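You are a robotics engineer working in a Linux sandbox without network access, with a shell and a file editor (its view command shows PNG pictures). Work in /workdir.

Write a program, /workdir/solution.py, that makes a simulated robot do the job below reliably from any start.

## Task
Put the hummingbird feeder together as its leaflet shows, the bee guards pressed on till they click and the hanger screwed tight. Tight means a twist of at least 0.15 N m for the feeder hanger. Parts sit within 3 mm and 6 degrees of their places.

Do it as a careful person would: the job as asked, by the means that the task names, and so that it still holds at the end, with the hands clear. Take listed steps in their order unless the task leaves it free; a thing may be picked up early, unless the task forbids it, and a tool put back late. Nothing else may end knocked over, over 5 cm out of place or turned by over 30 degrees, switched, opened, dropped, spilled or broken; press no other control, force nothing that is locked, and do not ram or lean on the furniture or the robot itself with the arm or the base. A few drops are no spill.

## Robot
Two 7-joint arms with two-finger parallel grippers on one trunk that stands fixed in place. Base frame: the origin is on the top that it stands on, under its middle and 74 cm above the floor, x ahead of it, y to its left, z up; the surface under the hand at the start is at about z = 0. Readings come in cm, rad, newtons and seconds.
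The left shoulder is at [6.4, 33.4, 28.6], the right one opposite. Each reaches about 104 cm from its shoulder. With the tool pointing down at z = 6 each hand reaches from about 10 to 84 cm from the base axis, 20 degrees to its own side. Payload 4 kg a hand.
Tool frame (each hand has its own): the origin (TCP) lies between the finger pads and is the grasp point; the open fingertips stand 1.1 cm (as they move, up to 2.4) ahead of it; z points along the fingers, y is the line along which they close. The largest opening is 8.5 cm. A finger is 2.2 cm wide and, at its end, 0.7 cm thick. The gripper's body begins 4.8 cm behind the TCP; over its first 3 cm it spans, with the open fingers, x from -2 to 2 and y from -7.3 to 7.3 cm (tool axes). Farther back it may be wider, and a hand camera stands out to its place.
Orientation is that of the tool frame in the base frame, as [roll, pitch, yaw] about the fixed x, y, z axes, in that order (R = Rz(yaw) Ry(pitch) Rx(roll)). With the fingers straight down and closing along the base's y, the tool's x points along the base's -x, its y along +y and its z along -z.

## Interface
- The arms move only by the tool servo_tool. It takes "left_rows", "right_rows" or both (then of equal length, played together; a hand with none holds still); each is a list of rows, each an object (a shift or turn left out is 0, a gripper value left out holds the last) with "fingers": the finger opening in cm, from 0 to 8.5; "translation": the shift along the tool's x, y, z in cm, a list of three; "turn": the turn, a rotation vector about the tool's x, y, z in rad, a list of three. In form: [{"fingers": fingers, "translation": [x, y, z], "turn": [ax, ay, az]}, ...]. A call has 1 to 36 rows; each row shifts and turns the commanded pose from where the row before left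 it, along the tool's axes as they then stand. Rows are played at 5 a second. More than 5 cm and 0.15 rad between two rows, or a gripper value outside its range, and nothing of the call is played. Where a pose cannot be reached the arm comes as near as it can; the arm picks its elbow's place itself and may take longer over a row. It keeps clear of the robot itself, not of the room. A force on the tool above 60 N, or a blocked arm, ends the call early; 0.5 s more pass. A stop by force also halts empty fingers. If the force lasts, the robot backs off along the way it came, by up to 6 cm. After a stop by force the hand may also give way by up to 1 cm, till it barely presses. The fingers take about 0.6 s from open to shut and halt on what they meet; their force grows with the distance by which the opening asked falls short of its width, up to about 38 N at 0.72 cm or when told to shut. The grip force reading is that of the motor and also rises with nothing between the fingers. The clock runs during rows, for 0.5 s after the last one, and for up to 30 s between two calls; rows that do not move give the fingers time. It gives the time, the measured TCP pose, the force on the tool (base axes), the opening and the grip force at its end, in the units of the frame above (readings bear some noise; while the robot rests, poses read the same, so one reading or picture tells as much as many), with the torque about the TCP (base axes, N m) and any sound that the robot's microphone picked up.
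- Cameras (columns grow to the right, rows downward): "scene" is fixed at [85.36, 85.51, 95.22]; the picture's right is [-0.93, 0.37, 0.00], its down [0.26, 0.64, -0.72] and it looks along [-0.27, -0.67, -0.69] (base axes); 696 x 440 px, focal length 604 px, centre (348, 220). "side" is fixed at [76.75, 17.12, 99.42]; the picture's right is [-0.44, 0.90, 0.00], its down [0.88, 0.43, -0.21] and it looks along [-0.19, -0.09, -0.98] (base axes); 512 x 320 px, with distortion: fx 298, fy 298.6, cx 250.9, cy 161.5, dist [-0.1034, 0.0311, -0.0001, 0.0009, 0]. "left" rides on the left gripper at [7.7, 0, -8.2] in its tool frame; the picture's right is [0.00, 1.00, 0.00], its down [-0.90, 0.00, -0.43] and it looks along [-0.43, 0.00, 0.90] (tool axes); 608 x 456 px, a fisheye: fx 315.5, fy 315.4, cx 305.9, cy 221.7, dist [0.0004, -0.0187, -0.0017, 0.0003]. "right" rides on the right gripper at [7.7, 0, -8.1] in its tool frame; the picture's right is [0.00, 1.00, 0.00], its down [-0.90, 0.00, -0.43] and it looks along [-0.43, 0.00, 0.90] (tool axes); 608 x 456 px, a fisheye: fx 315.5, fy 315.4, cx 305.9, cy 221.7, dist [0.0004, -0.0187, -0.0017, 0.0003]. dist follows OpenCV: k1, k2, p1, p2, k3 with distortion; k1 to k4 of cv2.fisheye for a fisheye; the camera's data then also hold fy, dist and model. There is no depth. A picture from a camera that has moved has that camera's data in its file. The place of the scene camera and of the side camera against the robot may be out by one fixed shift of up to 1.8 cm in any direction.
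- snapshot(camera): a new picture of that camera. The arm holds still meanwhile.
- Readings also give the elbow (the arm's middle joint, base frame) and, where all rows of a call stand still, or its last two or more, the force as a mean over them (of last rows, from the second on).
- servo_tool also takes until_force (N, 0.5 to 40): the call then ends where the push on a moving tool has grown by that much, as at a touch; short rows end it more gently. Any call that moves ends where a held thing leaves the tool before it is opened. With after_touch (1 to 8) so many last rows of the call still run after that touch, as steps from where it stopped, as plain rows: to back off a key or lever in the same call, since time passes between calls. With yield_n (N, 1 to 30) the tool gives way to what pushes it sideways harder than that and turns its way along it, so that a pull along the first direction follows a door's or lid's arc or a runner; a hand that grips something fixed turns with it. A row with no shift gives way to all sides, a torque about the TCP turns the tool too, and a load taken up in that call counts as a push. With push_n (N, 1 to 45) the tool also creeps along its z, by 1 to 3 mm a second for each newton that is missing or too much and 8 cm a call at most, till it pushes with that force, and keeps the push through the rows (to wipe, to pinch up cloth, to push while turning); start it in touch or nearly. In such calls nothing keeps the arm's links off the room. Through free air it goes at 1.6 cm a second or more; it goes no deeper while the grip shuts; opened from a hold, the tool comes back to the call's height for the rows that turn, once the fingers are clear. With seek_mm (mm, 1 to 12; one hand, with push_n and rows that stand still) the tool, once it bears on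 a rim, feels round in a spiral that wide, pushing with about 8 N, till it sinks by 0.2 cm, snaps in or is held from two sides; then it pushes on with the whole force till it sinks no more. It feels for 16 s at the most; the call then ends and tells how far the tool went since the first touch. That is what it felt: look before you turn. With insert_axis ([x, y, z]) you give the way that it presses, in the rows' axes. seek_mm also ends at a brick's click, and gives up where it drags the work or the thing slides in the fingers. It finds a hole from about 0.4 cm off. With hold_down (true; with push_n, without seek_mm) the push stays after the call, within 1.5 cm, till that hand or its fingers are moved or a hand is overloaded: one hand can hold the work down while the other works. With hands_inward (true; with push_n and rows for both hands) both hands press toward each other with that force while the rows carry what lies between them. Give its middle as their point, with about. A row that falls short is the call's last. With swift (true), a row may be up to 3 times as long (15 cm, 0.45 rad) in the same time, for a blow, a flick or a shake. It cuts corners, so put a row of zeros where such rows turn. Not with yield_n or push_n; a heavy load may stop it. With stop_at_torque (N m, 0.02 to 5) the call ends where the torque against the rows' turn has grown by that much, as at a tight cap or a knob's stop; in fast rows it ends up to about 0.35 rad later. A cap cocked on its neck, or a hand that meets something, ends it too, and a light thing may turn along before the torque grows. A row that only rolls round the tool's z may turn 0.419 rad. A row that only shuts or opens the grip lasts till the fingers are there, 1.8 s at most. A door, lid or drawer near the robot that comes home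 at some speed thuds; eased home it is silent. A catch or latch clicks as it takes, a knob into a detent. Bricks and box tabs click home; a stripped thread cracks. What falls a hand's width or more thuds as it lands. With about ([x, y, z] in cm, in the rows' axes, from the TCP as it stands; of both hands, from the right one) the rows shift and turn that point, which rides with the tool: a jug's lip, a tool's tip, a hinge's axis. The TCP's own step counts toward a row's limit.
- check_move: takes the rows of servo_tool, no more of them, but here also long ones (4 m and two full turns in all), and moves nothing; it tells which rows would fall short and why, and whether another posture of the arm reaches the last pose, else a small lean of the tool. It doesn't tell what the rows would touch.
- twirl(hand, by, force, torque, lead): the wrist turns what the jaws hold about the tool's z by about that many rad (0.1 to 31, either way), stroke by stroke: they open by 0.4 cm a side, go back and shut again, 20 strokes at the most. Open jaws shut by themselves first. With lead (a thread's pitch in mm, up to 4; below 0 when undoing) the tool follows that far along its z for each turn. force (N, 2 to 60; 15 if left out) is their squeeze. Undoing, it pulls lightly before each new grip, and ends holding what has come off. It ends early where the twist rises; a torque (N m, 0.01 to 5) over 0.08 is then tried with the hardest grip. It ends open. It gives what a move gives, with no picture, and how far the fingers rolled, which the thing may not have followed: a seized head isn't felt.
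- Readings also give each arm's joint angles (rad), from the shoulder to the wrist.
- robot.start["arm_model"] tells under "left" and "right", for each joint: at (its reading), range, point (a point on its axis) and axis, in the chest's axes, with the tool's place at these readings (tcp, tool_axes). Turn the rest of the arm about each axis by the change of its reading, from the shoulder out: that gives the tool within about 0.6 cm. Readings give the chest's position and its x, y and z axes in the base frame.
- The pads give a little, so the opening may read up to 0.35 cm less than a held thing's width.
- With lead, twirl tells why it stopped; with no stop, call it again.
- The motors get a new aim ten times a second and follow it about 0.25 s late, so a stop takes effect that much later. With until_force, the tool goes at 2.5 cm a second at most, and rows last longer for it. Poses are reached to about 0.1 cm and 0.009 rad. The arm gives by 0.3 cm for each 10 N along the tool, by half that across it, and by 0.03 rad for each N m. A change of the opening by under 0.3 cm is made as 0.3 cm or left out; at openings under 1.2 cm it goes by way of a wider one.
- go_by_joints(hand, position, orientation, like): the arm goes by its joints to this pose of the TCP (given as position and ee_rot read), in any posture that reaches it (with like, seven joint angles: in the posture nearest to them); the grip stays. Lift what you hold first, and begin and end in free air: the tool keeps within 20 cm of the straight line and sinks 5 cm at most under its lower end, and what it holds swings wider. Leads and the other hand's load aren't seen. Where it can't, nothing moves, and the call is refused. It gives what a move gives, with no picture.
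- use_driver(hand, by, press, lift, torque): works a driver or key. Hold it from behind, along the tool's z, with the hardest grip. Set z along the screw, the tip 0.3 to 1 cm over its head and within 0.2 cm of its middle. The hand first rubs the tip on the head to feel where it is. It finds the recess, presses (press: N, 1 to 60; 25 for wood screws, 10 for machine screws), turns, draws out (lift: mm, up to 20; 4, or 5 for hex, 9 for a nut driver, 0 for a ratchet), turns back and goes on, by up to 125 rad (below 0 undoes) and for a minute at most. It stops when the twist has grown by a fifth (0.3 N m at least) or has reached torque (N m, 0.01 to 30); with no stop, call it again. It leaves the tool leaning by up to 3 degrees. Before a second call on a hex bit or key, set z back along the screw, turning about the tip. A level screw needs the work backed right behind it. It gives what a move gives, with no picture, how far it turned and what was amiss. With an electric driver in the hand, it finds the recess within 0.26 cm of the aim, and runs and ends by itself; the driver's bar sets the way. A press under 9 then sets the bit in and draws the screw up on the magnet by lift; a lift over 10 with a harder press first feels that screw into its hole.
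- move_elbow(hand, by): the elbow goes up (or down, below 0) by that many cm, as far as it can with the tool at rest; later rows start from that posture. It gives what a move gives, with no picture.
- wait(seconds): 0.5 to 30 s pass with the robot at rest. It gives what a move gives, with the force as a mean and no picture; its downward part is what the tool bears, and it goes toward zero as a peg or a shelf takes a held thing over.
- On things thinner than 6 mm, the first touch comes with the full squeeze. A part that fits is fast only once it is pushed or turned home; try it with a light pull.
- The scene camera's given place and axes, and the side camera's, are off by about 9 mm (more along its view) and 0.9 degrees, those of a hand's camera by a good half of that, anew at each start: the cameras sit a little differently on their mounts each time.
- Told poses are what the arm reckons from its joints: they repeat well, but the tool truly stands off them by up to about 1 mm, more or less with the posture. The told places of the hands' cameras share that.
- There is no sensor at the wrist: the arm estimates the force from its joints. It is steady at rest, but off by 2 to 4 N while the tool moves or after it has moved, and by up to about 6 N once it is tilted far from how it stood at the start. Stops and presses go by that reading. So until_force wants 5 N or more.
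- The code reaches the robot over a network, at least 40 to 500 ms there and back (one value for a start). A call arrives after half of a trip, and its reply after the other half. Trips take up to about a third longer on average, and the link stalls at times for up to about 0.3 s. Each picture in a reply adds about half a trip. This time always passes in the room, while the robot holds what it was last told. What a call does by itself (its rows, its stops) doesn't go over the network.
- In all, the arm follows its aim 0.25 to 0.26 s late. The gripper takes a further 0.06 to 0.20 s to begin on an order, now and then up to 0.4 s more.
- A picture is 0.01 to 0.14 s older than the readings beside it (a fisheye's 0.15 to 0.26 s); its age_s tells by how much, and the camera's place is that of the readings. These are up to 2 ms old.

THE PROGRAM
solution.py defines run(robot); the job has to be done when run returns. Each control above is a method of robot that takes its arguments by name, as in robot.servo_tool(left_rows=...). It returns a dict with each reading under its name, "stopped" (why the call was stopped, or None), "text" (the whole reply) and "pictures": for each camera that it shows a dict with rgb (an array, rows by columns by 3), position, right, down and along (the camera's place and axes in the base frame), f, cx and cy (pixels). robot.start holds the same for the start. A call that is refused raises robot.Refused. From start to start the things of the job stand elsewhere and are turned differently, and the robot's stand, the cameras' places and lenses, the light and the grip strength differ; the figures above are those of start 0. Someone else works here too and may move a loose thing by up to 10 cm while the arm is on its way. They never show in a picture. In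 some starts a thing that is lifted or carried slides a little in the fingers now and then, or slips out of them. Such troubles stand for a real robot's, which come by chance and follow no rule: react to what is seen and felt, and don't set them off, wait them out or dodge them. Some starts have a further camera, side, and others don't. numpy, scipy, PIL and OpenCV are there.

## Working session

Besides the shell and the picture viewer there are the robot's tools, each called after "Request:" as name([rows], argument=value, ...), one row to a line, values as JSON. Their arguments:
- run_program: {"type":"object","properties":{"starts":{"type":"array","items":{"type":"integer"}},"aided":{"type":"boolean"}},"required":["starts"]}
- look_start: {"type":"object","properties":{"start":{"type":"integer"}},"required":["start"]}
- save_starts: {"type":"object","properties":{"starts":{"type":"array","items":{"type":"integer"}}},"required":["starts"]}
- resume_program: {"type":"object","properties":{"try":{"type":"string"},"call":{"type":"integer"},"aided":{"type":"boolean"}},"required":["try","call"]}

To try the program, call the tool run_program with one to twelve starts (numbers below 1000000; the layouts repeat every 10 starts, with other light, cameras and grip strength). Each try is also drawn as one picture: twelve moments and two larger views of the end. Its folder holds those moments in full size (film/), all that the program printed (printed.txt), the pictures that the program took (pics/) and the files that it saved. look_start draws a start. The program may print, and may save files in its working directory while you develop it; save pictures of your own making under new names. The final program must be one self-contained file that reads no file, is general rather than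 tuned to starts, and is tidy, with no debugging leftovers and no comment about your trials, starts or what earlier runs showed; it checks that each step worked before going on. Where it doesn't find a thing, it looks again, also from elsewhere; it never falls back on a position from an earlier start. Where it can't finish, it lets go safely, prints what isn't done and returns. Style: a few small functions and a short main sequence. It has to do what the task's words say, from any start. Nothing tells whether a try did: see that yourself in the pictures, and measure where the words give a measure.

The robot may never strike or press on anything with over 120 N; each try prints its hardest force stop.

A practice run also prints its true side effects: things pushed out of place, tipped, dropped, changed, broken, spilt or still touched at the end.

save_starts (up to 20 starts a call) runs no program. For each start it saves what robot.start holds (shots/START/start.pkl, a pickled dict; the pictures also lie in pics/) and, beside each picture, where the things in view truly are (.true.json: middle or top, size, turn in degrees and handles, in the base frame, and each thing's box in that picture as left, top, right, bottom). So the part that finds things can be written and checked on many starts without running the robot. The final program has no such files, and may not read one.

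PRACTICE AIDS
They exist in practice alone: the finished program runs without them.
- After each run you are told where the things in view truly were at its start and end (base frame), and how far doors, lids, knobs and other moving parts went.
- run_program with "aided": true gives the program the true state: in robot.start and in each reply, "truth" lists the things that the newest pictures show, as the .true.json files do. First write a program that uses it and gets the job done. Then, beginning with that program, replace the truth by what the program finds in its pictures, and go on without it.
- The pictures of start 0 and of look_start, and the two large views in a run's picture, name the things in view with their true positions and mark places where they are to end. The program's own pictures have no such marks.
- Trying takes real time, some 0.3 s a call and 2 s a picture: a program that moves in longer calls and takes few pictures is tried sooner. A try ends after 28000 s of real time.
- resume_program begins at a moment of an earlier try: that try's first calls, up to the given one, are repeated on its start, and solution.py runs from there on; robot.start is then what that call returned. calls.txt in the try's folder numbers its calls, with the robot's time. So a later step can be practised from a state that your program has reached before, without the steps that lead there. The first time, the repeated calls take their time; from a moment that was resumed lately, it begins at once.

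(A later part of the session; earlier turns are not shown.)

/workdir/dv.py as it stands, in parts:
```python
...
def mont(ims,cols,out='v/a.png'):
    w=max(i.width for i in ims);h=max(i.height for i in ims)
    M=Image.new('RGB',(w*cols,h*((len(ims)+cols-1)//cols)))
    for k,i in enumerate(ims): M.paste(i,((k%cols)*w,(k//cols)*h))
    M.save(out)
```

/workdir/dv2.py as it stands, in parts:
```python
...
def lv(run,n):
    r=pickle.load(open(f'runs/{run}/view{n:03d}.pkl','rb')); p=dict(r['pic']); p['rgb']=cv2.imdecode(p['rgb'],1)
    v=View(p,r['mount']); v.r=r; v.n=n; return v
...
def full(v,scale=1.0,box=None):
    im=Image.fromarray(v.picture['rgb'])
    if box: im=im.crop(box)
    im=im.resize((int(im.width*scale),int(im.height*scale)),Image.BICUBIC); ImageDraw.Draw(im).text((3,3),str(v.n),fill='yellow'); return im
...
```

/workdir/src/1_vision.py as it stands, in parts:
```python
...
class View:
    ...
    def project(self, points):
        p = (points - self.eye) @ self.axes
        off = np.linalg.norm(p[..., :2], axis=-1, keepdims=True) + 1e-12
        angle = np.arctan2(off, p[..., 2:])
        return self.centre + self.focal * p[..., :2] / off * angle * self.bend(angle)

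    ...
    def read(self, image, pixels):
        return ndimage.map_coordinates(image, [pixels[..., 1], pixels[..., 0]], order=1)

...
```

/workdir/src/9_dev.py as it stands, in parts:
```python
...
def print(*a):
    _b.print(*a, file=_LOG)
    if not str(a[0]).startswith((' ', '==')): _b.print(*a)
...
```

```bash
cd /workdir && cat src/2_hand.py
```

```text
# ------------------------------------------------------------------ the hands

CLEAR = 12.0        # height that passes over all that stands on the table
READY_JOINTS = [0.0, 0.4, 0.0, 1.4, 0.0, 1.35, 0.0]


def attitude(yaw, lean):
    """Tool axes with the fingers down, the camera toward yaw and the body leaning that way."""
    return Rotation.from_euler("xyz", [np.pi, lean, yaw]).as_matrix()


def finger_length(opening):
    """How far the fingertips stand ahead of the TCP."""
    return np.interp(opening, [1.4, 3.0, 3.6, 4.8, 8.5], [2.45, 2.38, 2.33, 2.15, 1.1])


@dataclass
class Load:
    """What a hand holds, where it took it and how it sits in the fingers."""
    kind: Kind
    taken_at: np.ndarray
    offset: np.ndarray
    turn: float


class Hand:
    """One arm with its gripper and its camera."""

    def __init__(self, robot, side):
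        self.robot, self.side, self.reply = robot, side, robot.start
        self.outward = 1.0 if side == "left" else -1.0
        self.shoulder = np.array([6.4, 33.4 * self.outward, 28.6])
        _, self.lean, self.yaw = self.reading("ee_rot")
        self.mount = np.zeros(6)
        self.load = None
        self.failures = 0
        self.clicked = False

    def reading(self, name):
        return np.array(self.reply[f"{self.side}_{name}"], float)

    @property
    def position(self):
        return self.reading("position")

    @property
    def axes(self):
        return Rotation.from_euler("xyz", self.reading("ee_rot")).as_matrix()

    def servo(self, rows, **options):
        self.reply = self.robot.servo_tool(**{f"{self.side}_rows": rows}, **options)
        self.clicked |= "snap" in str(self.reply.get("heard"))

    def rows_to(self, position, yaw, lean, step):
        roll, pitch, now = self.reading("ee_rot")
        start = np.append(self.position, [roll % (2 * np.pi), pitch, self.yaw + wrap(now - self.yaw, 2 * np.pi)])
        goal = np.append(position, [np.pi, lean, yaw])
        count = 1 + int(max(np.linalg.norm((goal - start)[:3]) / step, np.abs(goal - start)[3:].sum() / 0.14))
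        poses = np.linspace(start, goal, count + 1)
        turns = Rotation.from_euler("xyz", poses[:, 3:])
        return [{"translation": shift.tolist(), "turn": turn.tolist()} for shift, turn in zip(
            turns[:-1].inv().apply(np.diff(poses[:, :3], axis=0)), (turns[:-1].inv() * turns[1:]).as_rotvec())]

    def reaches(self, position, yaw, lean):
        rows = self.rows_to(position, yaw, lean, 4.0)[:36]
        return "fall short" not in self.robot.check_move(**{f"{self.side}_rows": rows})["text"]

    def slide(self, position, yaw=None, lean=None, step=4.0, fingers=None, **options):
        """Move straight toward a pose, as far as it goes."""
        yaw, lean = self.yaw if yaw is None else yaw, self.lean if lean is None else lean
        rows = self.rows_to(position, yaw, lean, step)
        self.yaw, self.lean = yaw, lean
        if fingers is not None:
            rows[0]["fingers"] = fingers
        for first in range(0, len(rows), 36):
            self.servo(rows[first:first + 36], **options)
            if self.reply["stopped"]:
                break

    def go(self, position, yaw=None, lean=None, within=0.5, **options):
        """Move straight to a pose and check that the hand is there."""
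        for _ in range(3):
            self.slide(position, yaw, lean, **options)
            if self.reply["stopped"]:
                raise Trouble(f"the {self.side} hand was stopped: {self.reply['stopped']}")
            miss = np.linalg.norm(self.position - position)
            askew = Rotation.from_matrix(self.axes.T @ attitude(self.yaw, self.lean)).magnitude()
            if miss < within and askew < 0.02:
                return
        if miss > max(within, 0.25) or askew > 0.04:
            raise Trouble(f"the {self.side} hand does not reach there")

    def feel_down(self, position):
        """Sink gently to a place, or onto what is in the way; a first touch may be the reading's noise."""
        for _ in range(2):
            self.slide(position - 0.2 * UP, step=0.25, until_force=6)
            if self.position[2] < position[2] + 0.25:
                break

    def nudge(self, shift):
        """Shift the pose that the arm is told, whether or not the hand can follow."""
        self.servo([{"translation": (shift @ self.axes / 2).tolist()}] * 2)

    def roll(self, angle, step, **options):
        """Turn about the fingers, clockwise as seen from above."""
        count = 1 + int(abs(angle) / step)
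        self.servo([{"turn": [0.0, 0.0, angle / count]}] * count, **options)
        self.yaw += wrap(self.reading("ee_rot")[2] - self.yaw + angle / 2, 2 * np.pi) - angle / 2

    def rise(self, z):
        if self.position[2] < z:
            self.go(np.append(self.position[:2], z))

    def grip(self, opening):
        self.servo([{"fingers": opening}])

    def look(self):
        self.reply = self.robot.wait(seconds=0.5)
        return View(self.robot.snapshot(camera=self.side)["pictures"][self.side], self.mount)

    def ready(self):
        """Bring the arm to its waiting place, in the posture that it works from."""
        self.slide(np.append(self.position[:2], max(self.position[2], 36.0)), lean=0.0)
        self.reply = self.robot.go_by_joints(hand=self.side, position=[46.0, 30.0 * self.outward, 34.0],
                                             orientation=[np.pi, 0.0, 0.0], like=READY_JOINTS)
        self.yaw = self.lean = 0.0

    def park(self):
        self.rise(20.0)
        self.go([42.0, 36.0 * self.outward, 30.0], 0.0, 0.0)

    def let_go(self):
        """Set down what the fingers still hold where it was taken, and get clear."""
        load, self.load = self.load, None
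        self.reply = self.robot.wait(seconds=0.5)
        if load and self.reading("width") > load.kind.width - 0.25:
            if apart(self.position, load.taken_at[:3]) > 1:
                self.slide(np.append(self.position[:2], load.taken_at[2] + CLEAR))
                self.slide(load.taken_at[:3] + CLEAR * UP, *load.taken_at[3:])
            self.slide(load.taken_at[:3] + UP, step=1.0, until_force=10)
            self.feel_down(load.taken_at[:3])
        self.grip(load.kind.opening if load else float(np.clip(self.reading("width"), HANGER.opening, 8.5)))
        self.slide(np.append(self.position[:2], 24.0))
```

```bash
cd /workdir && cat src/3_steps.py; cat src/9_dev.py
```

```text
# ------------------------------------------------------------- finding things

class Feeder:
    """Where the feeder stands, as last seen."""

    def __init__(self):
        self.position = None    # of the cover's underside, once it is on
        self.spoke = 0.0

    def update(self, view):
        position, share = fit([view], "red", COVER.shape, self.position, spans=(12, 5, 3))
        if share < 0.4:
            raise Trouble("the feeder is not where it was")
        self.position = position
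        self.spoke += wrap(spoke_angle(view, position) - self.spoke, np.pi / 2)

    def confirm(self, view):
        """See from close by that nobody has moved it since the last look."""
        position, share = fit([view], "red", COVER.shape, self.position, spans=(8, 5, 3))
        if share < 0.15 or apart(position, self.position) > 0.5:
            raise Trouble("the feeder has been moved")

    def places(self, kind):
        points = post_tips(self.position, self.spoke) if kind in (FLOWER, GUARD) else [self.position]
        return [np.append(point[:2], kind.seat) for point in points]


def survey(hand):
    """Pictures of this hand's side of the table, from other places after each failure."""
    x = (40.0, 46.0, 37.0)[hand.failures % 3]
    sides = np.array([26.0, 14.0, 2.0]) - (0.0, 5.0)[hand.failures % 2]
    hand.ready()
    views = []
    for y in sides:
        hand.go([x, y * hand.outward, 28.0], 0.0, -0.3, fingers=8.5)
        views.append(hand.look())
    return views


def choose(hand, found, kind):
    """One of the found parts that is on this hand's part of the table; another one after each failure."""
    found = [position for position in found if -22 < position[1] * hand.outward < 42 and position[0] < 74]
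    if not found:
        raise Trouble(f"no {kind.name} is in sight")
    return found[hand.failures % len(found)]


def surroundings(parts):
    """Points on the given things, on the leaflet that leans back behind them and on the railing at the left."""
    points = np.concatenate([np.empty((0, 3)), *parts])
    foot = points[abs(points[:, 1]) < 20, 0].min(initial=34.0) - 2.8
    leaflet = [(foot - z / 2, y, z) for z in range(27) for y in range(-26, 27)]
    return np.vstack([points, leaflet, [(x, 49, z) for z in range(0, 23, 2) for x in range(20, 80, 2)]])


def find_part(hand, feeder, kind):
    """A loose part of that kind, and the obstacles round it."""
    views = survey(hand)
    loose = {other: [p for p in agree(views, other, 0.0) if apart(p, feeder.position) > 8] for other in LOOSE}
    guess = choose(hand, loose[kind], kind)
    others = [p + (HANGER_ROOM if other is HANGER else other.shape)
              for other in LOOSE for p in loose[other] if p is not guess]
    return guess, surroundings(others + [feeder.position + FEEDER_ROOM, [guess - (0.7, 0, 3)]])


def calibrate(hand, height):
    """Find how the camera really sits on the hand, from the dots on the posts of the cover."""
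    cover = choose(hand, agree(survey(hand), COVER, height), COVER)
    views, marks, spoke = [], [], None
    for shift, yaw, lean in (((0, 0, 16), 0, 0), ((0, -2, 10), 1.5, 0), ((-2, 8, 10), 0, -0.4),
                             ((0, 2, 10), -1.5, 0), ((-3, -8, 10), 0, 0)):
        hand.go(cover + shift, yaw, lean)
        view = hand.look()
        rough, _ = match(view, view.mask("red"), COVER.shape, cover, 30)
        seen, share = fit([view], "red", COVER.shape, rough, free=3, spans=(12, 8, 4, 2))
        if share < 0.4:
            raise Trouble("the cover is not where it was")
        angle = spoke_angle(view, seen)
        spoke = angle if spoke is None else spoke + wrap(angle - spoke, np.pi / 2)
        dots = [post_dot(view, view.layers["red"], tip, 0.4) for tip in post_tips(seen, spoke)]
        marks += [(view, post, view.project(dot)) for post, dot in enumerate(dots) if dot is not None]
        views.append(view)

    def misses(unknown):
        for view in views:
            view.remount(unknown[:6])
        tips = post_tips(np.append(unknown[6:8], height), unknown[8])
        return np.concatenate([view.project(tips[post]) - pixel for view, post, pixel in marks]
                              + [unknown[:3] / 3, unknown[3:6] / 0.03])

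    rough = least_squares(misses, [*np.zeros(6), *cover[:2], spoke])
    best = least_squares(misses, rough.x, loss="cauchy", f_scale=0.5)
    errors = np.linalg.norm(best.fun[:-6].reshape(-1, 2), axis=1)
    if np.sum(errors < 1.2) < 13:
        raise Trouble("the cover's posts are not seen clearly")
    hand.mount = best.x[:6]


def find_basin(views):
    """The stud that has the basin's rim round it."""
    rims = [(sum(fit([view], "white", BASIN_RIM, stud)[1] for view in views), *stud) for stud in agree(views, STUD, 0.0)]
    if not rims or max(rims)[0] < 1.0:
        raise Trouble("no basin is in sight")
    return np.array(max(rims)[1:])


def stud_top(view, guess):
    rough, score = match(view, view.mask("yellow"), STUD.shape, guess * [1, 1, 0], 14)
    if score < 0.5:
        raise Trouble("the basin's stud is not where it was")
    return fit([view], "yellow", STUD_END, rough, spans=(3, 2, 2))[0] + STUD.height * UP


def inspect(hand, feeder):
    """Look down on the feeder; search for it if it is not there."""
    for search in (False, True):
        if search:
            feeder.position = choose(hand, agree(survey(hand), COVER, COVER.seat), COVER)
        hand.rise(CLEAR + 2.0)
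        hand.go(np.append(feeder.position[:2], 21.0), 0.0, 0.0)
        view = hand.look()
        try:
            feeder.update(view)
            return view
        except Trouble:
            if search:
                raise


def empty_places(hand, feeder, kind):
    view = inspect(hand, feeder)
    mask = ~view.mask("red") if kind is FLOWER else view.mask(kind.colour)
    return [index for index, place in enumerate(feeder.places(kind)) if not seated(view, mask, kind, place)]


def seated(view, mask, kind, place):
    position, score = match(view, mask, kind.shape, place, 8)
    return score > 0.5 and apart(position, place) < 0.6


# --------------------------------------------------------- taking and placing

YAWS = np.arange(-8, 9) * 0.2
OPEN_SPOTS = [np.array([x, y, 0.0]) for x in (52, 56, 60) for y in (12, 16, 20, 24)]


def grip_pose(kind, position, yaw, lean):
    """Where the TCP has to be for the lowest corner of the pads to bear on a part."""
    tips = position + kind.tips * UP + 1.1 * (abs(np.sin(lean)) * UP - np.sin(lean) * heading(yaw))
    return tips - finger_length(kind.width) * attitude(yaw, lean)[:, 2]


def clear_grips(kind, position, yaws, leans, obstacles, margin=0.0):
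    """The pairs of yaw and lean that keep the gripper off the obstacles, the best first."""
    half = kind.opening / 2
    # boxes from the fingers to the wrist: middle and half depth in x, half width in y, ends in z
    boxes = np.array([(0, 1.1, half + 1.1, -5, 2.5), (0, 2, half + 4, -7, -1.3), (0, 2, 7, -10, -4),
                      (0, 4.2, 4.5, -15, -6.5), (7, 3.5, 3, -15, -5.5), (0, 5.5, 5.5, -37, -14)]).T[..., None]

    def room(yaw, lean):
        x, y, z = ((obstacles - grip_pose(kind, position, yaw, lean)) @ attitude(yaw, lean)).T
        return np.max([abs(x - boxes[0]) - boxes[1], abs(y) - boxes[2], boxes[3] - z, z - boxes[4]], axis=0).min()

    rooms = {(yaw, lean): room(yaw, lean) for yaw in yaws if abs(yaw) < 1.65 for lean in leans}
    return sorted((grip for grip in rooms if rooms[grip] > margin),
                  key=lambda grip: abs(grip[1]) + 0.1 * abs(grip[0]) - min(rooms[grip], margin + 0.8))


def best_grip(hand, kind, choices, obstacles):
    """The first place, yaw and lean among the choices of place, yaws and leans that is clear and within reach."""
    for position, yaws, leans in choices:
        for yaw, lean in clear_grips(kind, position, yaws, leans, obstacles):
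            goal = grip_pose(kind, position, yaw, lean)
            if hand.reaches(goal, yaw, lean) and hand.reaches(way_in(goal, yaw, lean)[0], yaw, lean):
                return goal, yaw, lean
    raise Trouble(f"there is no room for the {kind.name}")


def way_in(goal, yaw, lean):
    """Two stations on the way down to a grip: clear of everything, and a little back along the fingers."""
    near = goal - (3.5 + 2.0 * abs(lean)) * attitude(yaw, lean)[:, 2]
    return np.append(near[:2], goal[2] + CLEAR), near


def way_out(hand):
    for station in way_in(hand.position, hand.yaw, hand.lean)[::-1]:
        hand.go(station, step=2.0)


def take(hand, kind, guess, obstacles):
    """Pick a part up from the table, looking at it again as the hand comes nearer."""
    hand.go(guess + ([1.0, 0.0, 16.0] if kind is HANGER else [-2.0, 0.0, 15.0]), 0.0, 0.0, fingers=kind.opening)
    view = hand.look()
    rough, _ = match(view, view.mask(kind.colour), kind.shape, guess, 12)
    position, turn = measure(view, kind, rough)
    yaws = wrap(turn + (np.pi / 2 if kind is FLOWER else 0), kind.period) + kind.period * np.arange(-8, 9)
    leans = [0.0] if kind in (COVER, HANGER) else [0.0, -0.25, 0.25, -0.4, 0.4]
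    goal, yaw, lean = best_grip(hand, kind, [(position, yaws, leans)], obstacles)
    high, near = way_in(goal, yaw, lean)
    hand.go(high, yaw, lean)
    hand.go(near, until_force=15)
    position, turn = measure(hand.look(), kind, position)
    goal = grip_pose(kind, position, yaw, lean)
    hand.go(goal, within=0.15, step=0.5, until_force=10)
    hand.grip(0.0)
    hand.load = Load(kind, np.append(goal, [yaw, lean]), (position - hand.position) @ hand.axes, turn - yaw)
    check_hold(hand, hand.look(), 0.35)
    way_out(hand)


def set_right(hand, kind, guess, obstacles):
    """Move a part that has fallen over or lies in a tight spot into the open; tell whether there was need."""
    views = []
    for shift in ((1, 0, 14), (-1, 13, 14), (-1, -13, 14)):
        hand.go(np.clip(guess + shift, -22, [70, 38, 14]), 0.0, 0.0, fingers=8.5)
        views.append(hand.look())
    middle, axis = examine(views, kind, guess)
    place, along = (middle + 0.5 * axis) * [1, 1, 0], np.arctan2(axis[1], axis[0])
    if axis[2] > 0 and clear_grips(kind, place, YAWS[::3], [0.0, -0.25, 0.25], obstacles, 0.3):
        return False
    body = replace(kind, tips=0.2, width=2 * kind.radius, opening=2 * kind.radius + 1.3)
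    choices = [(place, YAWS, [0.0, -0.4, 0.4, -0.7, -0.9])]
    if axis[2] < 0:
        choices[:0] = [(place, YAWS, [0.62])]
    elif axis[2] == 0:
        choices[:0] = [(place, [along], [0.55]), (place, [wrap(along, np.pi)], [0.0, 0.25, -0.25])]
    goal, yaw, lean = best_grip(hand, body, choices, obstacles)
    # a grip that leans far forward is swung back by a quarter turn, or by so much more that the part topples
    swung, yaws = ({0.55: -1.02, 0.62: -1.2}[lean], YAWS) if lean > 0.5 else (lean, [-1.5, 1.5])
    spots = sorted(OPEN_SPOTS, key=lambda spot: -apart(obstacles, spot).min())
    end, end_yaw, _ = best_grip(hand, body, [(spot, yaws, [swung]) for spot in spots], obstacles)
    high, near = way_in(goal, yaw, lean)
    hand.go(high, yaw, lean, fingers=body.opening)
    hand.go(near, until_force=15)
    hand.go(goal, within=0.15, step=0.5, until_force=10)
    hand.grip(0.0)
    hand.load = Load(body, np.append(goal, [yaw, lean]), np.zeros(3), 0.0)
    way_out(hand)
    hand.go(end + (CLEAR + 2.0) * UP, end_yaw, 0.0)
    hand.go(end + CLEAR * UP, lean=swung)
    hand.go(end + 2.5 * UP, until_force=20)
    hand.feel_down(end)
    hand.load = None
    hand.grip(body.opening + 1.0)
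    way_out(hand)
    return True


def check_hold(hand, view, allowed):
    """See that the part is still in the fingers as it was, and note just how it sits."""
    load = hand.load
    if abs(hand.reading("width") - load.kind.width) > 0.25:
        raise Trouble(f"the {load.kind.name} is not in the fingers")
    expected = hand.position + hand.axes @ load.offset
    position, turn = measure(view, load.kind, expected, least=0.35)
    if apart(position, expected) > allowed:
        raise Trouble(f"the {load.kind.name} has shifted in the fingers")
    load.offset, load.turn = (position - hand.position) @ hand.axes, turn - hand.yaw


def bring(hand, place, z, yaw=None, **options):
    """Move so that the held part comes over a place, its underside at that height."""
    yaw = hand.yaw if yaw is None else yaw
    hand.go(np.append(place[:2], z) - attitude(yaw, hand.lean) @ hand.load.offset, yaw, step=3.0, **options)


def lower(hand, tip):
    """Feel the held part down over the post or stud with that tip; tell whether it went down."""
    bring(hand, tip, STUD.height + 1.0)
    bring(hand, tip, tip[2] + 0.5, within=0.06)
    goal = hand.position - (tip[2] + 0.5 - hand.load.kind.seat) * UP
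    hand.feel_down(goal)
    return hand.position[2] < goal[2] + 0.4


def put_on(hand, place, yaw, find_tip, confirm):
    """Carry the held part to its place and set it on; where it is blocked, look again and try close by."""
    kind = hand.load.kind
    beside = place - kind.aside[0] * heading(yaw) - kind.aside[1] * heading(yaw + np.pi / 2)
    bring(hand, beside, CLEAR, yaw)
    for offset in [np.zeros(3), np.zeros(3), *0.13 * heading(yaw + np.arange(4) * np.pi / 2)]:
        bring(hand, beside, STUD.height + 1.2)
        view = hand.look()
        check_hold(hand, view, 0.2)
        tip = find_tip(view) + offset
        if lower(hand, tip):
            confirm(hand.look())
            hand.load = None
            hand.grip(kind.opening)
            return tip
        bring(hand, tip, STUD.height + 1.2)
    raise Trouble(f"the {kind.name} does not go down")


# ------------------------------------------------------------------ the steps

def put_cover(hand, feeder):
    if feeder.position is None:
        views = survey(hand)
        basin = find_basin(views)
        take(hand, COVER, choose(hand, agree(views, COVER, 0.0), COVER), surroundings([]))
        find_stud = partial(stud_top, guess=basin)
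        tip = put_on(hand, basin, 0.0, find_stud, find_stud)
        feeder.position = np.append(tip[:2], COVER.seat)
    if apart(stud_top(inspect(hand, feeder), feeder.position), feeder.position) > 0.4:
        raise Trouble("the cover is not on the stud")


def put_all(hand, feeder, kind):
    """Fill the places for one kind of part, looking after each whether it sits."""

    def find_tip(view):
        feeder.update(view)
        if kind not in (FLOWER, GUARD):
            return stud_top(view, feeder.position)
        tip = post_dot(view, view.rgb[0], post_tips(feeder.position, feeder.spoke)[empty[0]], 0.35)
        if tip is None:
            raise Trouble("the post's tip is not seen")
        return tip

    empty = empty_places(hand, feeder, kind)
    while empty:
        guess, obstacles = find_part(hand, feeder, kind)
        if hand.failures and set_right(hand, kind, guess, obstacles):
            raise Trouble(f"the {kind.name} lay badly and was set down anew")
        take(hand, kind, guess, obstacles)
        swing = wrap(feeder.spoke - hand.load.turn - hand.yaw, 2 * np.pi / 5) if kind is FLOWER else 0.0
        put_on(hand, feeder.places(kind)[empty[0]], hand.yaw + swing, find_tip, feeder.confirm)
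        hand.rise(hand.position[2] + 5.0)
        before, empty = empty, empty_places(hand, feeder, kind)
        if len(empty) >= len(before):
            raise Trouble(f"the {kind.name} does not sit in its place")


def level_toward(start, end):
    return unit((end - start) * [1, 1, 0])


def bear_down(hand, depth):
    """The shift of the told pose that presses straight down, as the arm gives away from its shoulder."""
    return depth * (0.3 * level_toward(hand.position, hand.shoulder) - UP)


def press_guard(hand, feeder, index):
    """Press a guard home with the shut fingertips, a little toward the feeder's middle."""
    view = inspect(hand, feeder)
    guard, _ = measure(view, GUARD, feeder.places(GUARD)[index])
    touch = guard + (GUARD.height + finger_length(0.0)) * UP
    inward = level_toward(guard, feeder.position)
    hand.go(touch + 2.5 * UP, fingers=0.0)
    free, told, hand.clicked = hand.reading("wrist_force"), np.zeros(3), False
    hand.slide(touch - 0.5 * UP, step=0.3, until_force=5)
    force = hand.reading("wrist_force") - free
    while not hand.clicked and force[2] < 46 and told[2] > -4 and abs(hand.position[2] - touch[2]) < 0.7:
        sideways = (force + 0.1 * force[2] * inward) * [1, 1, 0]
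        shift = bear_down(hand, 0.4) + 0.02 * inward + 0.015 * sideways
        hand.nudge(shift)
        told += shift
        force = hand.reading("wrist_force") - free
    hand.nudge(-told)
    if not hand.clicked:
        raise Trouble("a bee guard did not click")


def twist(hand, feeder, angle, step, **options):
    """Bear down on the held hanger and turn it on; tell whether the turn was stopped."""
    push = bear_down(hand, 1.2)
    hand.nudge(push)
    hand.roll(angle, step, **options)
    if hand.reply["stopped"]:
        hand.slide(np.append(feeder.position[:2], hand.position[2]))
        return True
    hand.nudge(-push)
    return False


def is_tight(hand, feeder):
    """The torque reading wanders, but only a tight hanger drags the pressed feeder round on the table."""
    feeder.update(hand.look())
    spoke = feeder.spoke
    twist(hand, feeder, 0.25, 0.05)
    feeder.update(hand.look())
    return spoke - feeder.spoke > 0.1


def tighten(hand, feeder):
    """Screw the hanger down by half turns, pressing the feeder on the table so that it stays."""
    view = inspect(hand, feeder)
    hanger = feeder.places(HANGER)[0]
    yaw = wrap(ring_angle(view, measure(view, HANGER, hanger)[0]) - 0.4, np.pi) + 0.4
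    goal = grip_pose(HANGER, hanger, yaw, 0.0)
    hand.go(goal + 4.0 * UP, yaw, fingers=HANGER.opening)
    for _ in range(10):
        hand.go(np.append(feeder.position[:2], goal[2]), within=0.15, until_force=10)
        hand.grip(0.0)
        if abs(hand.reading("width") - HANGER.width) > 0.25:
            raise Trouble("the hanger's ring is not in the fingers")
        for _ in range(8):
            if twist(hand, feeder, hand.yaw + 1.6, 0.3, stop_at_torque=0.19) and is_tight(hand, feeder):
                hand.grip(HANGER.opening)
                hand.rise(goal[2] + 5.0)
                return
            if hand.yaw < -1.2:
                break
        hand.grip(HANGER.opening)
        hand.roll(-np.pi, 0.4)
    raise Trouble("the hanger does not come tight")


def persist(hand, step, *arguments):
    """Do a step, letting go and beginning anew whenever it fails."""
    for hand.failures in range(12):
        try:
            step(hand, *arguments)
            return True
        except (Trouble, hand.robot.Refused) as trouble:
            print(f"{step.__name__}: {trouble}")
            hand.let_go()
    return False


def run(robot):
    left, right, feeder = Hand(robot, "left"), Hand(robot, "right"), Feeder()
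    steps = [
        ("right camera calibrated", right, calibrate, 0.0),
        ("cover on the basin", right, put_cover, feeder),
        ("right arm out of the way", right, Hand.park),
        ("left camera calibrated", left, calibrate, COVER.seat),
        ("flowers on the posts", left, put_all, feeder, FLOWER),
        ("bee guards on the posts", left, put_all, feeder, GUARD),
        *[(f"bee guard {index + 1} pressed home", left, press_guard, feeder, index) for index in range(4)],
        ("ant moat on the stud", left, put_all, feeder, MOAT),
        ("hanger on the stud", left, put_all, feeder, HANGER),
        ("hanger screwed tight", left, tighten, feeder),
        ("left arm out of the way", left, Hand.park),
    ]
    for number, (_, *step) in enumerate(steps):
        if not persist(*step):
            print("Not done:", "; ".join(name for name, *_ in steps[number:]))
            return
    print("The feeder is put together.")


# ============================ DEV INSTRUMENTATION ============================
import pickle as _pk, functools as _ft
np.set_printoptions(precision=2, suppress=True, linewidth=200)
_LOG = open('log.txt', 'w', buffering=1)
import builtins as _b
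def print(*a):
    _b.print(*a, file=_LOG)
    if not str(a[0]).startswith((' ', '==')): _b.print(*a)
_S = {'n': 0, 'truth': [], 'hand': None}
def _f(x):
    if isinstance(x, Kind): return x.name
    if isinstance(x, View): return 'v%d' % getattr(x, 'n', -1)
    if isinstance(x, Hand): return x.side[0].upper()
    if isinstance(x, Feeder): return 'F'
    if isinstance(x, (float, np.floating)): return '%.2f' % x
    if isinstance(x, np.ndarray): return str(x) if x.size < 13 else 'arr'
    if isinstance(x, list) and x and isinstance(x[0], tuple): return 'choices'
    if isinstance(x, (list, tuple)): return '[' + ' '.join(_f(i) for i in x[:8]) + ']'
    return str(x)
_N = {'cover': 'cover', 'flower': 'flower', 'bee guard': 'guard', 'ant moat': 'moat', 'hanger': 'hanger', 'basin': 'basin'}
def _true(kind, p):
    c = [t for t in _S['truth'] if _N[kind.name] in t['name']]
    if not c: return ''
    t = min(c, key=lambda t: apart(np.array(t['centre']), p))
    return ' TRUE %s z%s yaw %s tilt %s' % (t['centre'][:2], t['foot_top_z'][0], t['yaw'], t['tilt'])
def _log(name, extra=None):
    fn = globals()[name]
    @_ft.wraps(fn)
    def w(*a, **k):
        try: r = fn(*a, **k)
        except Trouble as e:
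            print('  !', name, _f(list(a)), e); raise
        print('  .', name, _f([x for x in a]), '->', _f(r), extra(a, r) if extra else '')
        return r
    globals()[name] = w
_look, _servo, _persist, _fit, _match = Hand.look, Hand.servo, persist, fit, match
def _lk(self):
    self.reply = self.robot.wait(seconds=0.5); _S['calls'] = _S.get('calls', 0) + 2
    r = self.robot.snapshot(camera=self.side)
    v = View(r['pictures'][self.side], self.mount); _S['n'] += 1; v.n = _S['n']; _S['truth'] = r.get('truth', [])
    pic = dict(v.picture); pic['rgb'] = cv2.imencode('.png', pic['rgb'])[1]
    _pk.dump(dict(pic=pic, side=self.side, mount=self.mount, tcp=self.position, R=self.axes, yaw=self.yaw, lean=self.lean, truth=_S['truth'], load=None if not self.load else (self.load.kind.name, self.load.offset), width=self.reading('width')), open('view%03d.pkl' % v.n, 'wb'))
    return v
Hand.look = _lk
def _sv(self, rows, **o):
    _servo(self, rows, **o); r = self.reply; _S['t'] = r['time_s']
    if r['stopped'] or r.get('heard') or _S.get('verbose'):
        print('    >', r['time_s'], self.side[0], self.position, 'F', self.reading('wrist_force'), 'T', self.reading('ft_torque'), 'w', self.reading('width'), (r['stopped'] or '').replace('the force on the tool changed by as much as asked', 'TOUCH')[:110], r.get('heard') or '')
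Hand.servo = _sv
def persist(hand, step, *a):
    print('==', max(hand.reply['time_s'], _S.get('t', 0)), step.__name__, _f(list(a)))
    _S['verbose'] = step.__name__ in ('press_guard', 'tighten')
    r = _persist(hand, step, *a)
    return r
def fit(*a, **k):
    r = _fit(*a, **k); _S['share'] = r[1]; _S['fpos'] = r[0]; return r
def match(*a, **k):
    r = _match(*a, **k); _S['score'] = r[1]; _S['mpos'] = r[0]; return r
_ls = least_squares
def least_squares(f, x0, **k):
    r = _ls(f, x0, **k)
    if len(x0) == 9 and 'loss' in k: print('  BA', np.round(r.x, 3).tolist(), np.linalg.norm(r.fun[:-6].reshape(-1, 2), axis=1).round(1))
    return r
_log('measure', lambda a, r: 'share %.2f' % _S['share'] + _true(a[1], r[0]))
_log('stud_top', lambda a, r: 'share %.2f score %.2f' % (_S['share'], _S['score']) + _true(STUD, r))
_cf = Feeder.confirm
def _confirm(self, view):
    try: _cf(self, view)
    finally: print('  . confirm', _f(view), 'share %.2f off %.2f' % (_S['share'], apart(_S['fpos'], self.position)), _true(COVER, self.position))
Feeder.confirm = _confirm
_log('agree'); _log('best_grip'); _log('examine', lambda a, r: _true(a[1], r[0])); _log('set_right'); _log('find_basin', lambda a, r: _true(STUD, r))
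_log('twist', lambda a, r: 'yaw %.2f %s' % (a[0].yaw, a[0].position))
_log('is_tight', lambda a, r: 'spoke %.1f share %.2f' % (np.degrees(a[1].spoke), _S['share']) + _true(COVER, a[1].position) + _true(HANGER, a[1].position))
_seated = seated
def seated(view, mask, kind, place):
    r = _seated(view, mask, kind, place)
    print('  . seated', _f(view), kind.name, r, 'score %.2f off %.2f' % (_S['score'], apart(_S['mpos'], place)), _true(kind, place) if _S['score'] > 0.1 else ''); return r
_log('check_hold', lambda a, r: 'off %s turn %.2f w %s' % (a[0].load.offset, a[0].load.turn, a[0].reading('width')))
_log('inspect', lambda a, r: '%s spoke %.1f share %.2f' % (a[1].position, np.degrees(a[1].spoke), _S['share']) + _true(COVER, a[1].position))
_log('lower', lambda a, r: str(a[0].position + a[0].axes @ a[0].load.offset))
_pd = post_dot
def post_dot(view, image, tip, reach):
    r = _pd(view, image, tip, reach)
    if reach < 0.39: print('  . post_dot', _f(view), tip, None if r is None else (r - tip)[:2])
    return r
_lg = Hand.let_go
def _letgo(self):
    _lg(self); _lk(self)
    print('  . after let_go v%d' % _S['n'], [(t['name'].split()[-1], t['centre'], t['tilt']) for t in _S['truth'] if t['tilt'] > 2 and 'leaf' not in t['name']])
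Hand.let_go = _letgo
```

```bash
cd /workdir && cat t43.py; cat dv2.py; cat ed.py; cat rep.sh; ls; ls runs 2>/dev/null | tail -30
```

```text
exec(open('dv2.py').read().split("if __name__")[0])
for run,ns in (('021_start39',(71,72,73)),('023_start40',(1,2,3))):
    vs=[lv(run,n) for n in ns]
    for k in LOOSE:
        print(run,k.name,[[(round(s,2),p[:2].round(1).tolist()) for s,p in spot(v,k,0.0)] for v in vs] if (k is HANGER and '023' in run) else '', [p[:2].round(1).tolist() for p in agree(vs,k,0.0)])
for n in list(range(66,69))+list(range(71,74))+list(range(76,79))+list(range(81,84)):
    v=lv('021_start39',n); p,s=match(v,v.mask('white'),FLOWER.shape,np.array([49.1,4.5,0]),8); print(n,v.eye.round(0),p.round(1),round(s,2))
for ns,k,c in (((4,5,6),HANGER,(64,19.6,0)),((8,9,10),FLOWER,(57,22.4,0)),((12,13),MOAT,(57.2,28.9,0)),((14,),GUARD,(35.6,38.1,0))):
    t=time.time(); print(k.name,examine([lv('023_start40',n) for n in ns],k,np.array(c)),time.time()-t)
exec(open('dv.py').read())
import os
def lv(run,n):
    r=pickle.load(open(f'runs/{run}/view{n:03d}.pkl','rb')); p=dict(r['pic']); p['rgb']=cv2.imdecode(p['rgb'],1)
    v=View(p,r['mount']); v.r=r; v.n=n; return v
def tr(v,name): return [t for t in v.r['truth'] if name in t['name']]
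def full(v,scale=1.0,box=None):
    im=Image.fromarray(v.picture['rgb'])
    if box: im=im.crop(box)
    im=im.resize((int(im.width*scale),int(im.height*scale)),Image.BICUBIC); ImageDraw.Draw(im).text((3,3),str(v.n),fill='yellow'); return im
if __name__=='__main__' and len(__import__('sys').argv)>3 and __import__('sys').argv[0].endswith('dv2.py'):
    import sys
    # dv2.py run cols scale n[:x0,y0,x1,y1] ...
    mont([full(lv(sys.argv[1],int(a.split(':')[0])),float(sys.argv[3]),tuple(map(int,a.split(':')[1].split(','))) if ':' in a else None) for a in sys.argv[4:]],int(sys.argv[2]))
def sub(f,a,b):
    f={'v':'src/1_vision.py','h':'src/2_hand.py','s':'src/3_steps.py','d':'src/9_dev.py'}[f]
    s=open(f).read(); assert s.count(a)==1,(f,a,s.count(a)); open(f,'w').write(s.replace(a,b))
#!/bin/bash
# summary of a run's logs
for d in runs/$1_start*; do echo "--- $d $(grep -E '^==' $d/log.txt | tail -1 | cut -c1-30) $(grep -E '^(The feeder|Not done)' $d/log.txt | cut -c1-60)"; grep -E "^  !|^[a-z_]+:|after let_go.*\[\(|^  \. lower.*False|Traceback" $d/log.txt | cut -c1-${2:-130}; done
build.sh
cam.py
devlib.py
ds.py
dv.py
dv2.py
e1.py
e2.py
e3.py
ed.py
mont.py
o1.txt
o2.txt
pics
pk.py
rep.sh
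runs
runs_latest.sh
shots
sol_016.py
solution.py
src
src_v3
start0
t1.py
t10.py
t11.py
t12.py
t2.py
t20.py
t21.py
t22.py
t23.py
t24.py
t25.py
t26.py
t27.py
t28.py
t29.py
t3.py
t30.py
t31.py
t4.py
t40.py
t41.py
t42.py
t43.py
t5.py
t6.py
t7.py
t8.py
t9.py
v
018_start15
018_start17
018_start18
018_start19
018_start21
018_start22
018_start23
019_start10
020_start19
020_start22
020_start24
020_start25
020_start26
020_start27
020_start28
020_start29
021_start24
021_start30
021_start31
021_start32
021_start33
021_start34
021_start35
021_start36
021_start37
021_start38
021_start39
021_start40
022_start40
023_start40
```

```bash
cd /workdir && cat dv.py | head -40; cat > t44.py <<'E'
exec(open('dv2.py').read().split("if __name__")[0])
ims=[]
for ns,c in (((4,5,6),(64,19.6,1)),((14,),(35.6,38.1,0.7))):
    for n in ns:
        v=lv('023_start40',n); x,y=v.project(np.array(c)).astype(int); h=70 if n<10 else 35
        print(n,v.eye.round(1),[ (t['name'],t['centre'],t['tilt'],t['yaw']) for t in v.r['truth'] if t['tilt']>5 and 'leaf' not in t['name']])
        ims.append(full(v,400/(2*h),(x-h,y-h,x+h,y+h)))
mont(ims,4)
E
python3 t44.py
```

```text
import glob
for _f in sorted(glob.glob('src/[0-8]*.py')): exec(compile(open(_f).read(),_f,'exec'))
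import pickle,json,time
from PIL import Image,ImageDraw
np.set_printoptions(precision=3,suppress=True,linewidth=170)
FL=np.load('runs/005_start5/fixL.npy');FR=np.load('runs/005_start5/fixR.npy')
def ld(d,n,fix=None):
    r=pickle.load(open(f'runs/{d}/{n}.pkl','rb')); c,p=list(r['pictures'].items())[0]
    v=View(p,(FL if c=='left' else FR) if fix is None else fix); v.r=r; return v
def crop(v,P,marks=(),pad=15,scale=4,txt=''):
    uv=v.project(P); lo=np.floor(uv.min(0)-pad).astype(int); hi=np.ceil(uv.max(0)+pad).astype(int)
    im=Image.fromarray(v.picture['rgb']).crop((*lo,*hi)); im=im.resize((im.width*scale,im.height*scale),Image.BICUBIC)
    d=ImageDraw.Draw(im)
    for pts,col in marks:
        for u in (np.atleast_2d(pts)-lo+0.5)*scale: d.ellipse([u[0]-1,u[1]-1,u[0]+1,u[1]+1],fill=col)
    d.text((2,2),txt,fill='cyan')
    return im
def mont(ims,cols,out='v/a.png'):
    w=max(i.width for i in ims);h=max(i.height for i in ims)
    M=Image.new('RGB',(w*cols,h*((len(ims)+cols-1)//cols)))
    for k,i in enumerate(ims): M.paste(i,((k%cols)*w,(k//cols)*h))
    M.save(out)
4 [73.3 19.7 21. ] [('bee guard', [35.6, 38.1, 0.8], 180, 9.0), ('feeder hanger', [60.3, 19.5, 1.3], 90, 91.0)]
5 [64.  29.1 20.9] [('bee guard', [35.6, 38.1, 0.8], 180, 9.0), ('feeder hanger', [60.3, 19.5, 1.3], 90, 91.0)]
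6 [64.6 10.3 20.9] [('bee guard', [35.6, 38.1, 0.8], 180, 9.0), ('feeder hanger', [60.3, 19.5, 1.3], 90, 91.0)]
14 [45.  38.4 21. ] [('bee guard', [35.6, 38.1, 0.8], 180, 9.0), ('feeder hanger', [60.3, 19.5, 1.3], 90, 91.0)]
```

View /workdir/v/a.png

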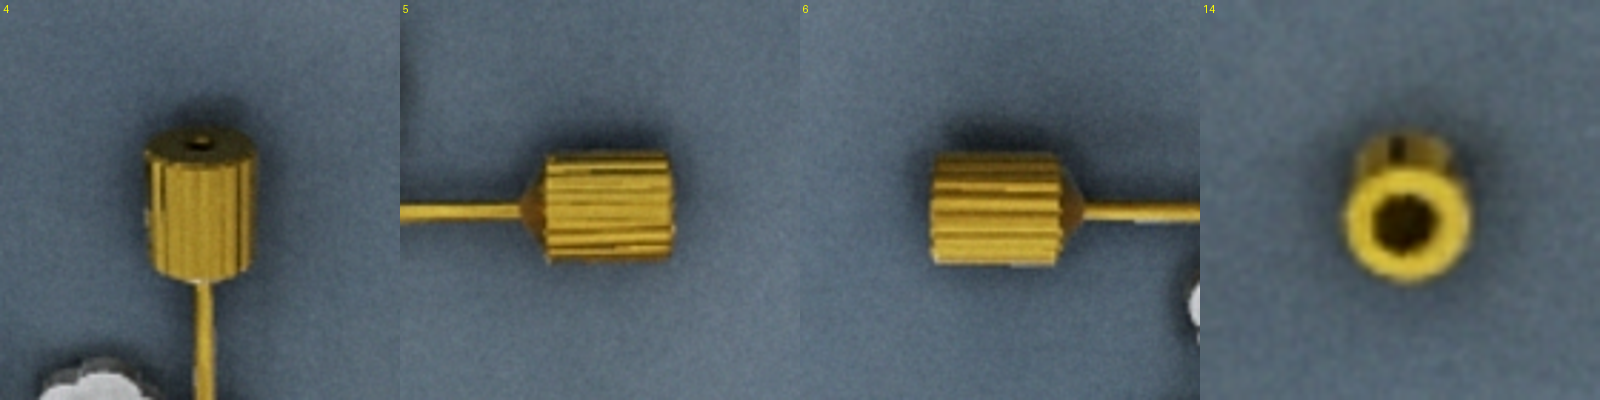

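```bash
cd /workdir && ls runs/022_start40 | head -20; tail -60 runs/022_start40/solution.py 2>/dev/null; head -30 runs/022_start40/log.txt; python3 - <<'E'
exec(open('dv2.py').read().split("if __name__")[0])
import glob
fs=sorted(glob.glob('runs/022_start40/view*.pkl')); print(len(fs))
v=lv('022_start40',2)
for t in v.r['truth']: print(t['name'],t['centre'],t['yaw'],t['tilt'])
E
```

```text
calls.txt
film
film.png
log.txt
pics
printed.txt
solution.py
view001.pkl
view002.pkl
view003.pkl
view004.pkl
view005.pkl
view006.pkl
view007.pkl
view008.pkl
_seated = seated
def seated(view, mask, kind, place):
    r = _seated(view, mask, kind, place)
    print('  . seated', _f(view), kind.name, r, 'score %.2f off %.2f' % (_S['score'], apart(_S['mpos'], place)), _true(kind, place) if _S['score'] > 0.1 else ''); return r
_log('check_hold', lambda a, r: 'off %s turn %.2f w %s' % (a[0].load.offset, a[0].load.turn, a[0].reading('width')))
_log('inspect', lambda a, r: '%s spoke %.1f share %.2f' % (a[1].position, np.degrees(a[1].spoke), _S['share']) + _true(COVER, a[1].position))
_log('lower', lambda a, r: str(a[0].position + a[0].axes @ a[0].load.offset))
_pd = post_dot
def post_dot(view, image, tip, reach):
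    r = _pd(view, image, tip, reach)
    if reach < 0.39: print('  . post_dot', _f(view), tip, None if r is None else (r - tip)[:2])
    return r
_lg = Hand.let_go
def _letgo(self):
    _lg(self); _lk(self)
    print('  . after let_go v%d' % _S['n'], [(t['name'].split()[-1], t['centre'], t['tilt']) for t in _S['truth'] if t['tilt'] > 2 and 'leaf' not in t['name']])
Hand.let_go = _letgo

def tp(hand, name, near):
    hand.look()
    c = [t for t in _S['truth'] if name in t['name']]
    return min(c, key=lambda t: apart(np.array(t['centre']), np.array(near))) if c else None

def xturn(hand, c, yaw, a, b, opening, spot, yaw2, zc, ahead, deep):
    # c: grip point; tip centre = c + ahead along heading + deep below
    tip = c + ahead * heading(yaw) - deep * UP
    A, B = attitude(yaw, a), attitude(yaw2, b)
    fl = finger_length(opening - 1.2)
    goal = tip - fl * A[:, 2]
    hand.go(goal + 14 * UP, yaw, a, fingers=opening)
    hand.go(goal + 2 * UP, until_force=15)
    hand.slide(goal, step=0.5, until_force=10)
    hand.grip(0.0); print('  w', hand.reading('width'), hand.position - goal)
    off = (c - hand.position) @ hand.axes
    hand.rise(18)
    end = np.append(spot, zc) - B @ off
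    hand.go(end + 14 * UP, yaw2, b); print('  w', hand.reading('width'), hand.reading('joint angles'))
    hand.go(end + 2 * UP, until_force=20)
    hand.look()
    hand.feel_down(end); print('  at', hand.position - end, hand.reading('wrist_force'))
    hand.look(); hand.robot.snapshot(camera='scene')
    hand.grip(opening)
    hand.go(hand.position + 14 * UP)
    hand.go(np.append(spot, 22) + [-2, 0, 0], 0.0, 0.0)

def run(robot):
    left = Hand(robot, "left")
    left.mount = np.array([-0.2509, 0.1477, 0.4076, -0.0056, 0.0059, -0.0002])
    left.ready()
    _S['verbose'] = True
    jobs = [('hanger', [40.1, 28.3, 1.6], 0.0, 0.55, -1.02, 3.9, [64, 20], 0.0, 1.35, 0.0, 0.4),
            ('guard', [39.9, 22.0, 1.0], 0.0, 0.55, -1.02, 2.6, [52, 35], 0.0, 1.05, -0.1, 0.0),
            ('flower', [48.3, 19.5, 0.6], np.radians(160-72-90), 0.6, -1.2, 4.7, [46, 25], 0.0, 1.8, -0.5, -0.2),
            ('moat', [57.2, 28.9, 1.0], 0.0, 0.62, -1.25, 6.0, [61, 32], 0.0, 2.5, -0.4, 0.05)]
    for name, c, *rest in jobs:
        try:
            xturn(left, np.array(c), *rest)
        except Trouble as e:
            print('  !', name, e); left.let_go(); left.ready()
        print(name, tp(left, name, [*rest[4], 0]))
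    > 146.6 l [41.26 28.27 17.21] F [ 2.7 -2.3  1.2] T [ 0.54  0.3  -0.14] w 3.89  
    > 152.2 l [41.37 28.36  5.26] F [ 1.  -2.2  1.3] T [ 0.47  0.   -0.09] w 3.89  
    > 153.8 l [41.41 28.31  3.17] F [ 0.4 -2.1  0.4] T [ 0.47 -0.08 -0.18] w 3.89  
    > 155.0 l [41.4  28.29  3.19] F [ 1.2 -1.7  0.8] T [ 0.38  0.06 -0.14] w 2.68  
  w 2.68 [ 0.05 -0.01 -0.05]
    > 156.5 l [41.36 28.27 18.11] F [ 2.4 -1.9 -0.5] T [ 0.55  0.24 -0.18] w 2.68  
    > 159.8 l [62.5  19.91 16.63] F [-0.5  1.1 -0.1] T [0.33 0.21 0.27] w 2.68  
  w 2.68 [ 1.01  0.76  0.86  2.27  0.1  -0.64 -0.7 ]
    > 165.4 l [62.42 20.01  4.54] F [0.5 1.7 0.2] T [0.25 0.13 0.18] w 2.68  
    > 169.2 l [62.39 19.96  2.65] F [-0.1  1.9  4.5] T [ 0.05 -0.03  0.  ] w 2.68  
  at [-0.03 -0.03 -0.01] [-0.1  1.9  4.5]
    > 171.9 l [62.38 19.98  2.43] F [0.  1.3 1.4] T [0.27 0.26 0.26] w 3.89  
    > 173.4 l [62.37 20.09 16.51] F [-1.   1.1  1. ] T [0.36 0.06 0.16] w 3.89  
    > 176.2 l [62.   19.89 22.05] F [-0.8 -0.2 -0.5] T [ 0.22 -0.16  0.12] w 3.89  
hanger {'name': 'feeder hanger', 'centre': [60.3, 19.6, 1.3], 'size': [2.9, 2.7, 10.6], 'yaw': 90.0, 'tilt': 90, 'foot_top_z': [-0.5, 3.1]}
    > 179.5 l [41.1  22.02 17.14] F [-0.2 -2.5  0. ] T [ 0.59  0.03 -0.2 ] w 2.59  
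    > 185.0 l [41.01 21.95  5.02] F [ 2.3 -2.   0.8] T [ 0.41  0.23 -0.2 ] w 2.59  
    > 186.4 l [41.09 22.    3.12] F [ 2.4 -2.3  0.4] T [ 0.51  0.28 -0.13] w 2.59  
    > 187.4 l [41.1  22.01  3.11] F [ 1.5 -2.   0.8] T [ 0.4   0.11 -0.14] w 1.37  
  w 1.37 [0.02 0.01 0.02]
    > 188.9 l [41.07 22.08 18.07] F [ 2.4 -2.   1.4] T [ 0.33  0.34 -0.26] w 1.37  
    > 191.9 l [48.14 32.5  16.58] F [-0.8  1.5  0.4] T [ 0.1  -0.1   0.17] w 1.37  
    > 192.8 l [48.24 32.56 16.56] F [-1.3  0.5 -0.7] T [ 0.21 -0.17  0.19] w 1.37  
    > 193.7 l [48.27 32.65 16.55] F [-0.6  0.4 -0.1] T [0.33 0.06 0.24] w 1.37  
  ! guard the left hand does not reach there
    > 196.1 l [48.28 32.64 16.54] F [-0.6  0.4 -0.1] T [0.34 0.07 0.25] w 3.6  thud
    > 197.1 l [48.29 32.63 16.93] F [-0.5  0.3  0.1] T [ 0.24 -0.16  0.21] w 3.6  
  . after let_go v4 [('guard', [35.6, 38.1, 0.8], 180), ('hanger', [60.3, 19.6, 1.3], 90)]
    > 200.2 l [48.36 32.63 36.05] F [0.5 1.  1.2] T [0.33 0.17 0.12] w 3.6  
guard {'name': 'bee guard', 'centre': [35.6, 38.1, 0.8], 'size': [1.4, 1.4, 1.5], 'yaw': 9.0, 'tilt': 180, 'foot_top_z': [0.0, 1.5]}
8
nectar basin [48.5, -3.7, 3.4] 78.0 0
feeder cover [48.5, -3.7, 4.3] 67.0 0
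feeder flower [61.4, 9.2, 0.5] 98.0 0
feeder flower [54.7, 10.4, 0.5] 92.0 0
feeder flower [47.1, 9.4, 0.5] 144.0 0
feeder flower [48.3, 19.5, 0.5] 160.0 0
ant moat [57.2, 28.9, 0.9] 92.0 0
bee guard [37.3, 3.4, 0.8] 86.0 0
bee guard [39.9, 22.0, 0.8] 94.0 0
bee guard [35.8, 13.3, 0.8] 87.0 0
bee guard [39.1, 14.6, 0.8] 77.0 0
feeder hanger [60.3, 20.0, 1.4] 90.0 90
pulp cup [32.0, -56.2, 3.5] 90.0 0
juice cup [34.5, -66.8, 3.5] 90.0 0
juicer auger [15.5, -55.8, 3.5] 90.0 0
feeder leaflet [21.2, 2.6, 13.3] 96.0 0
```

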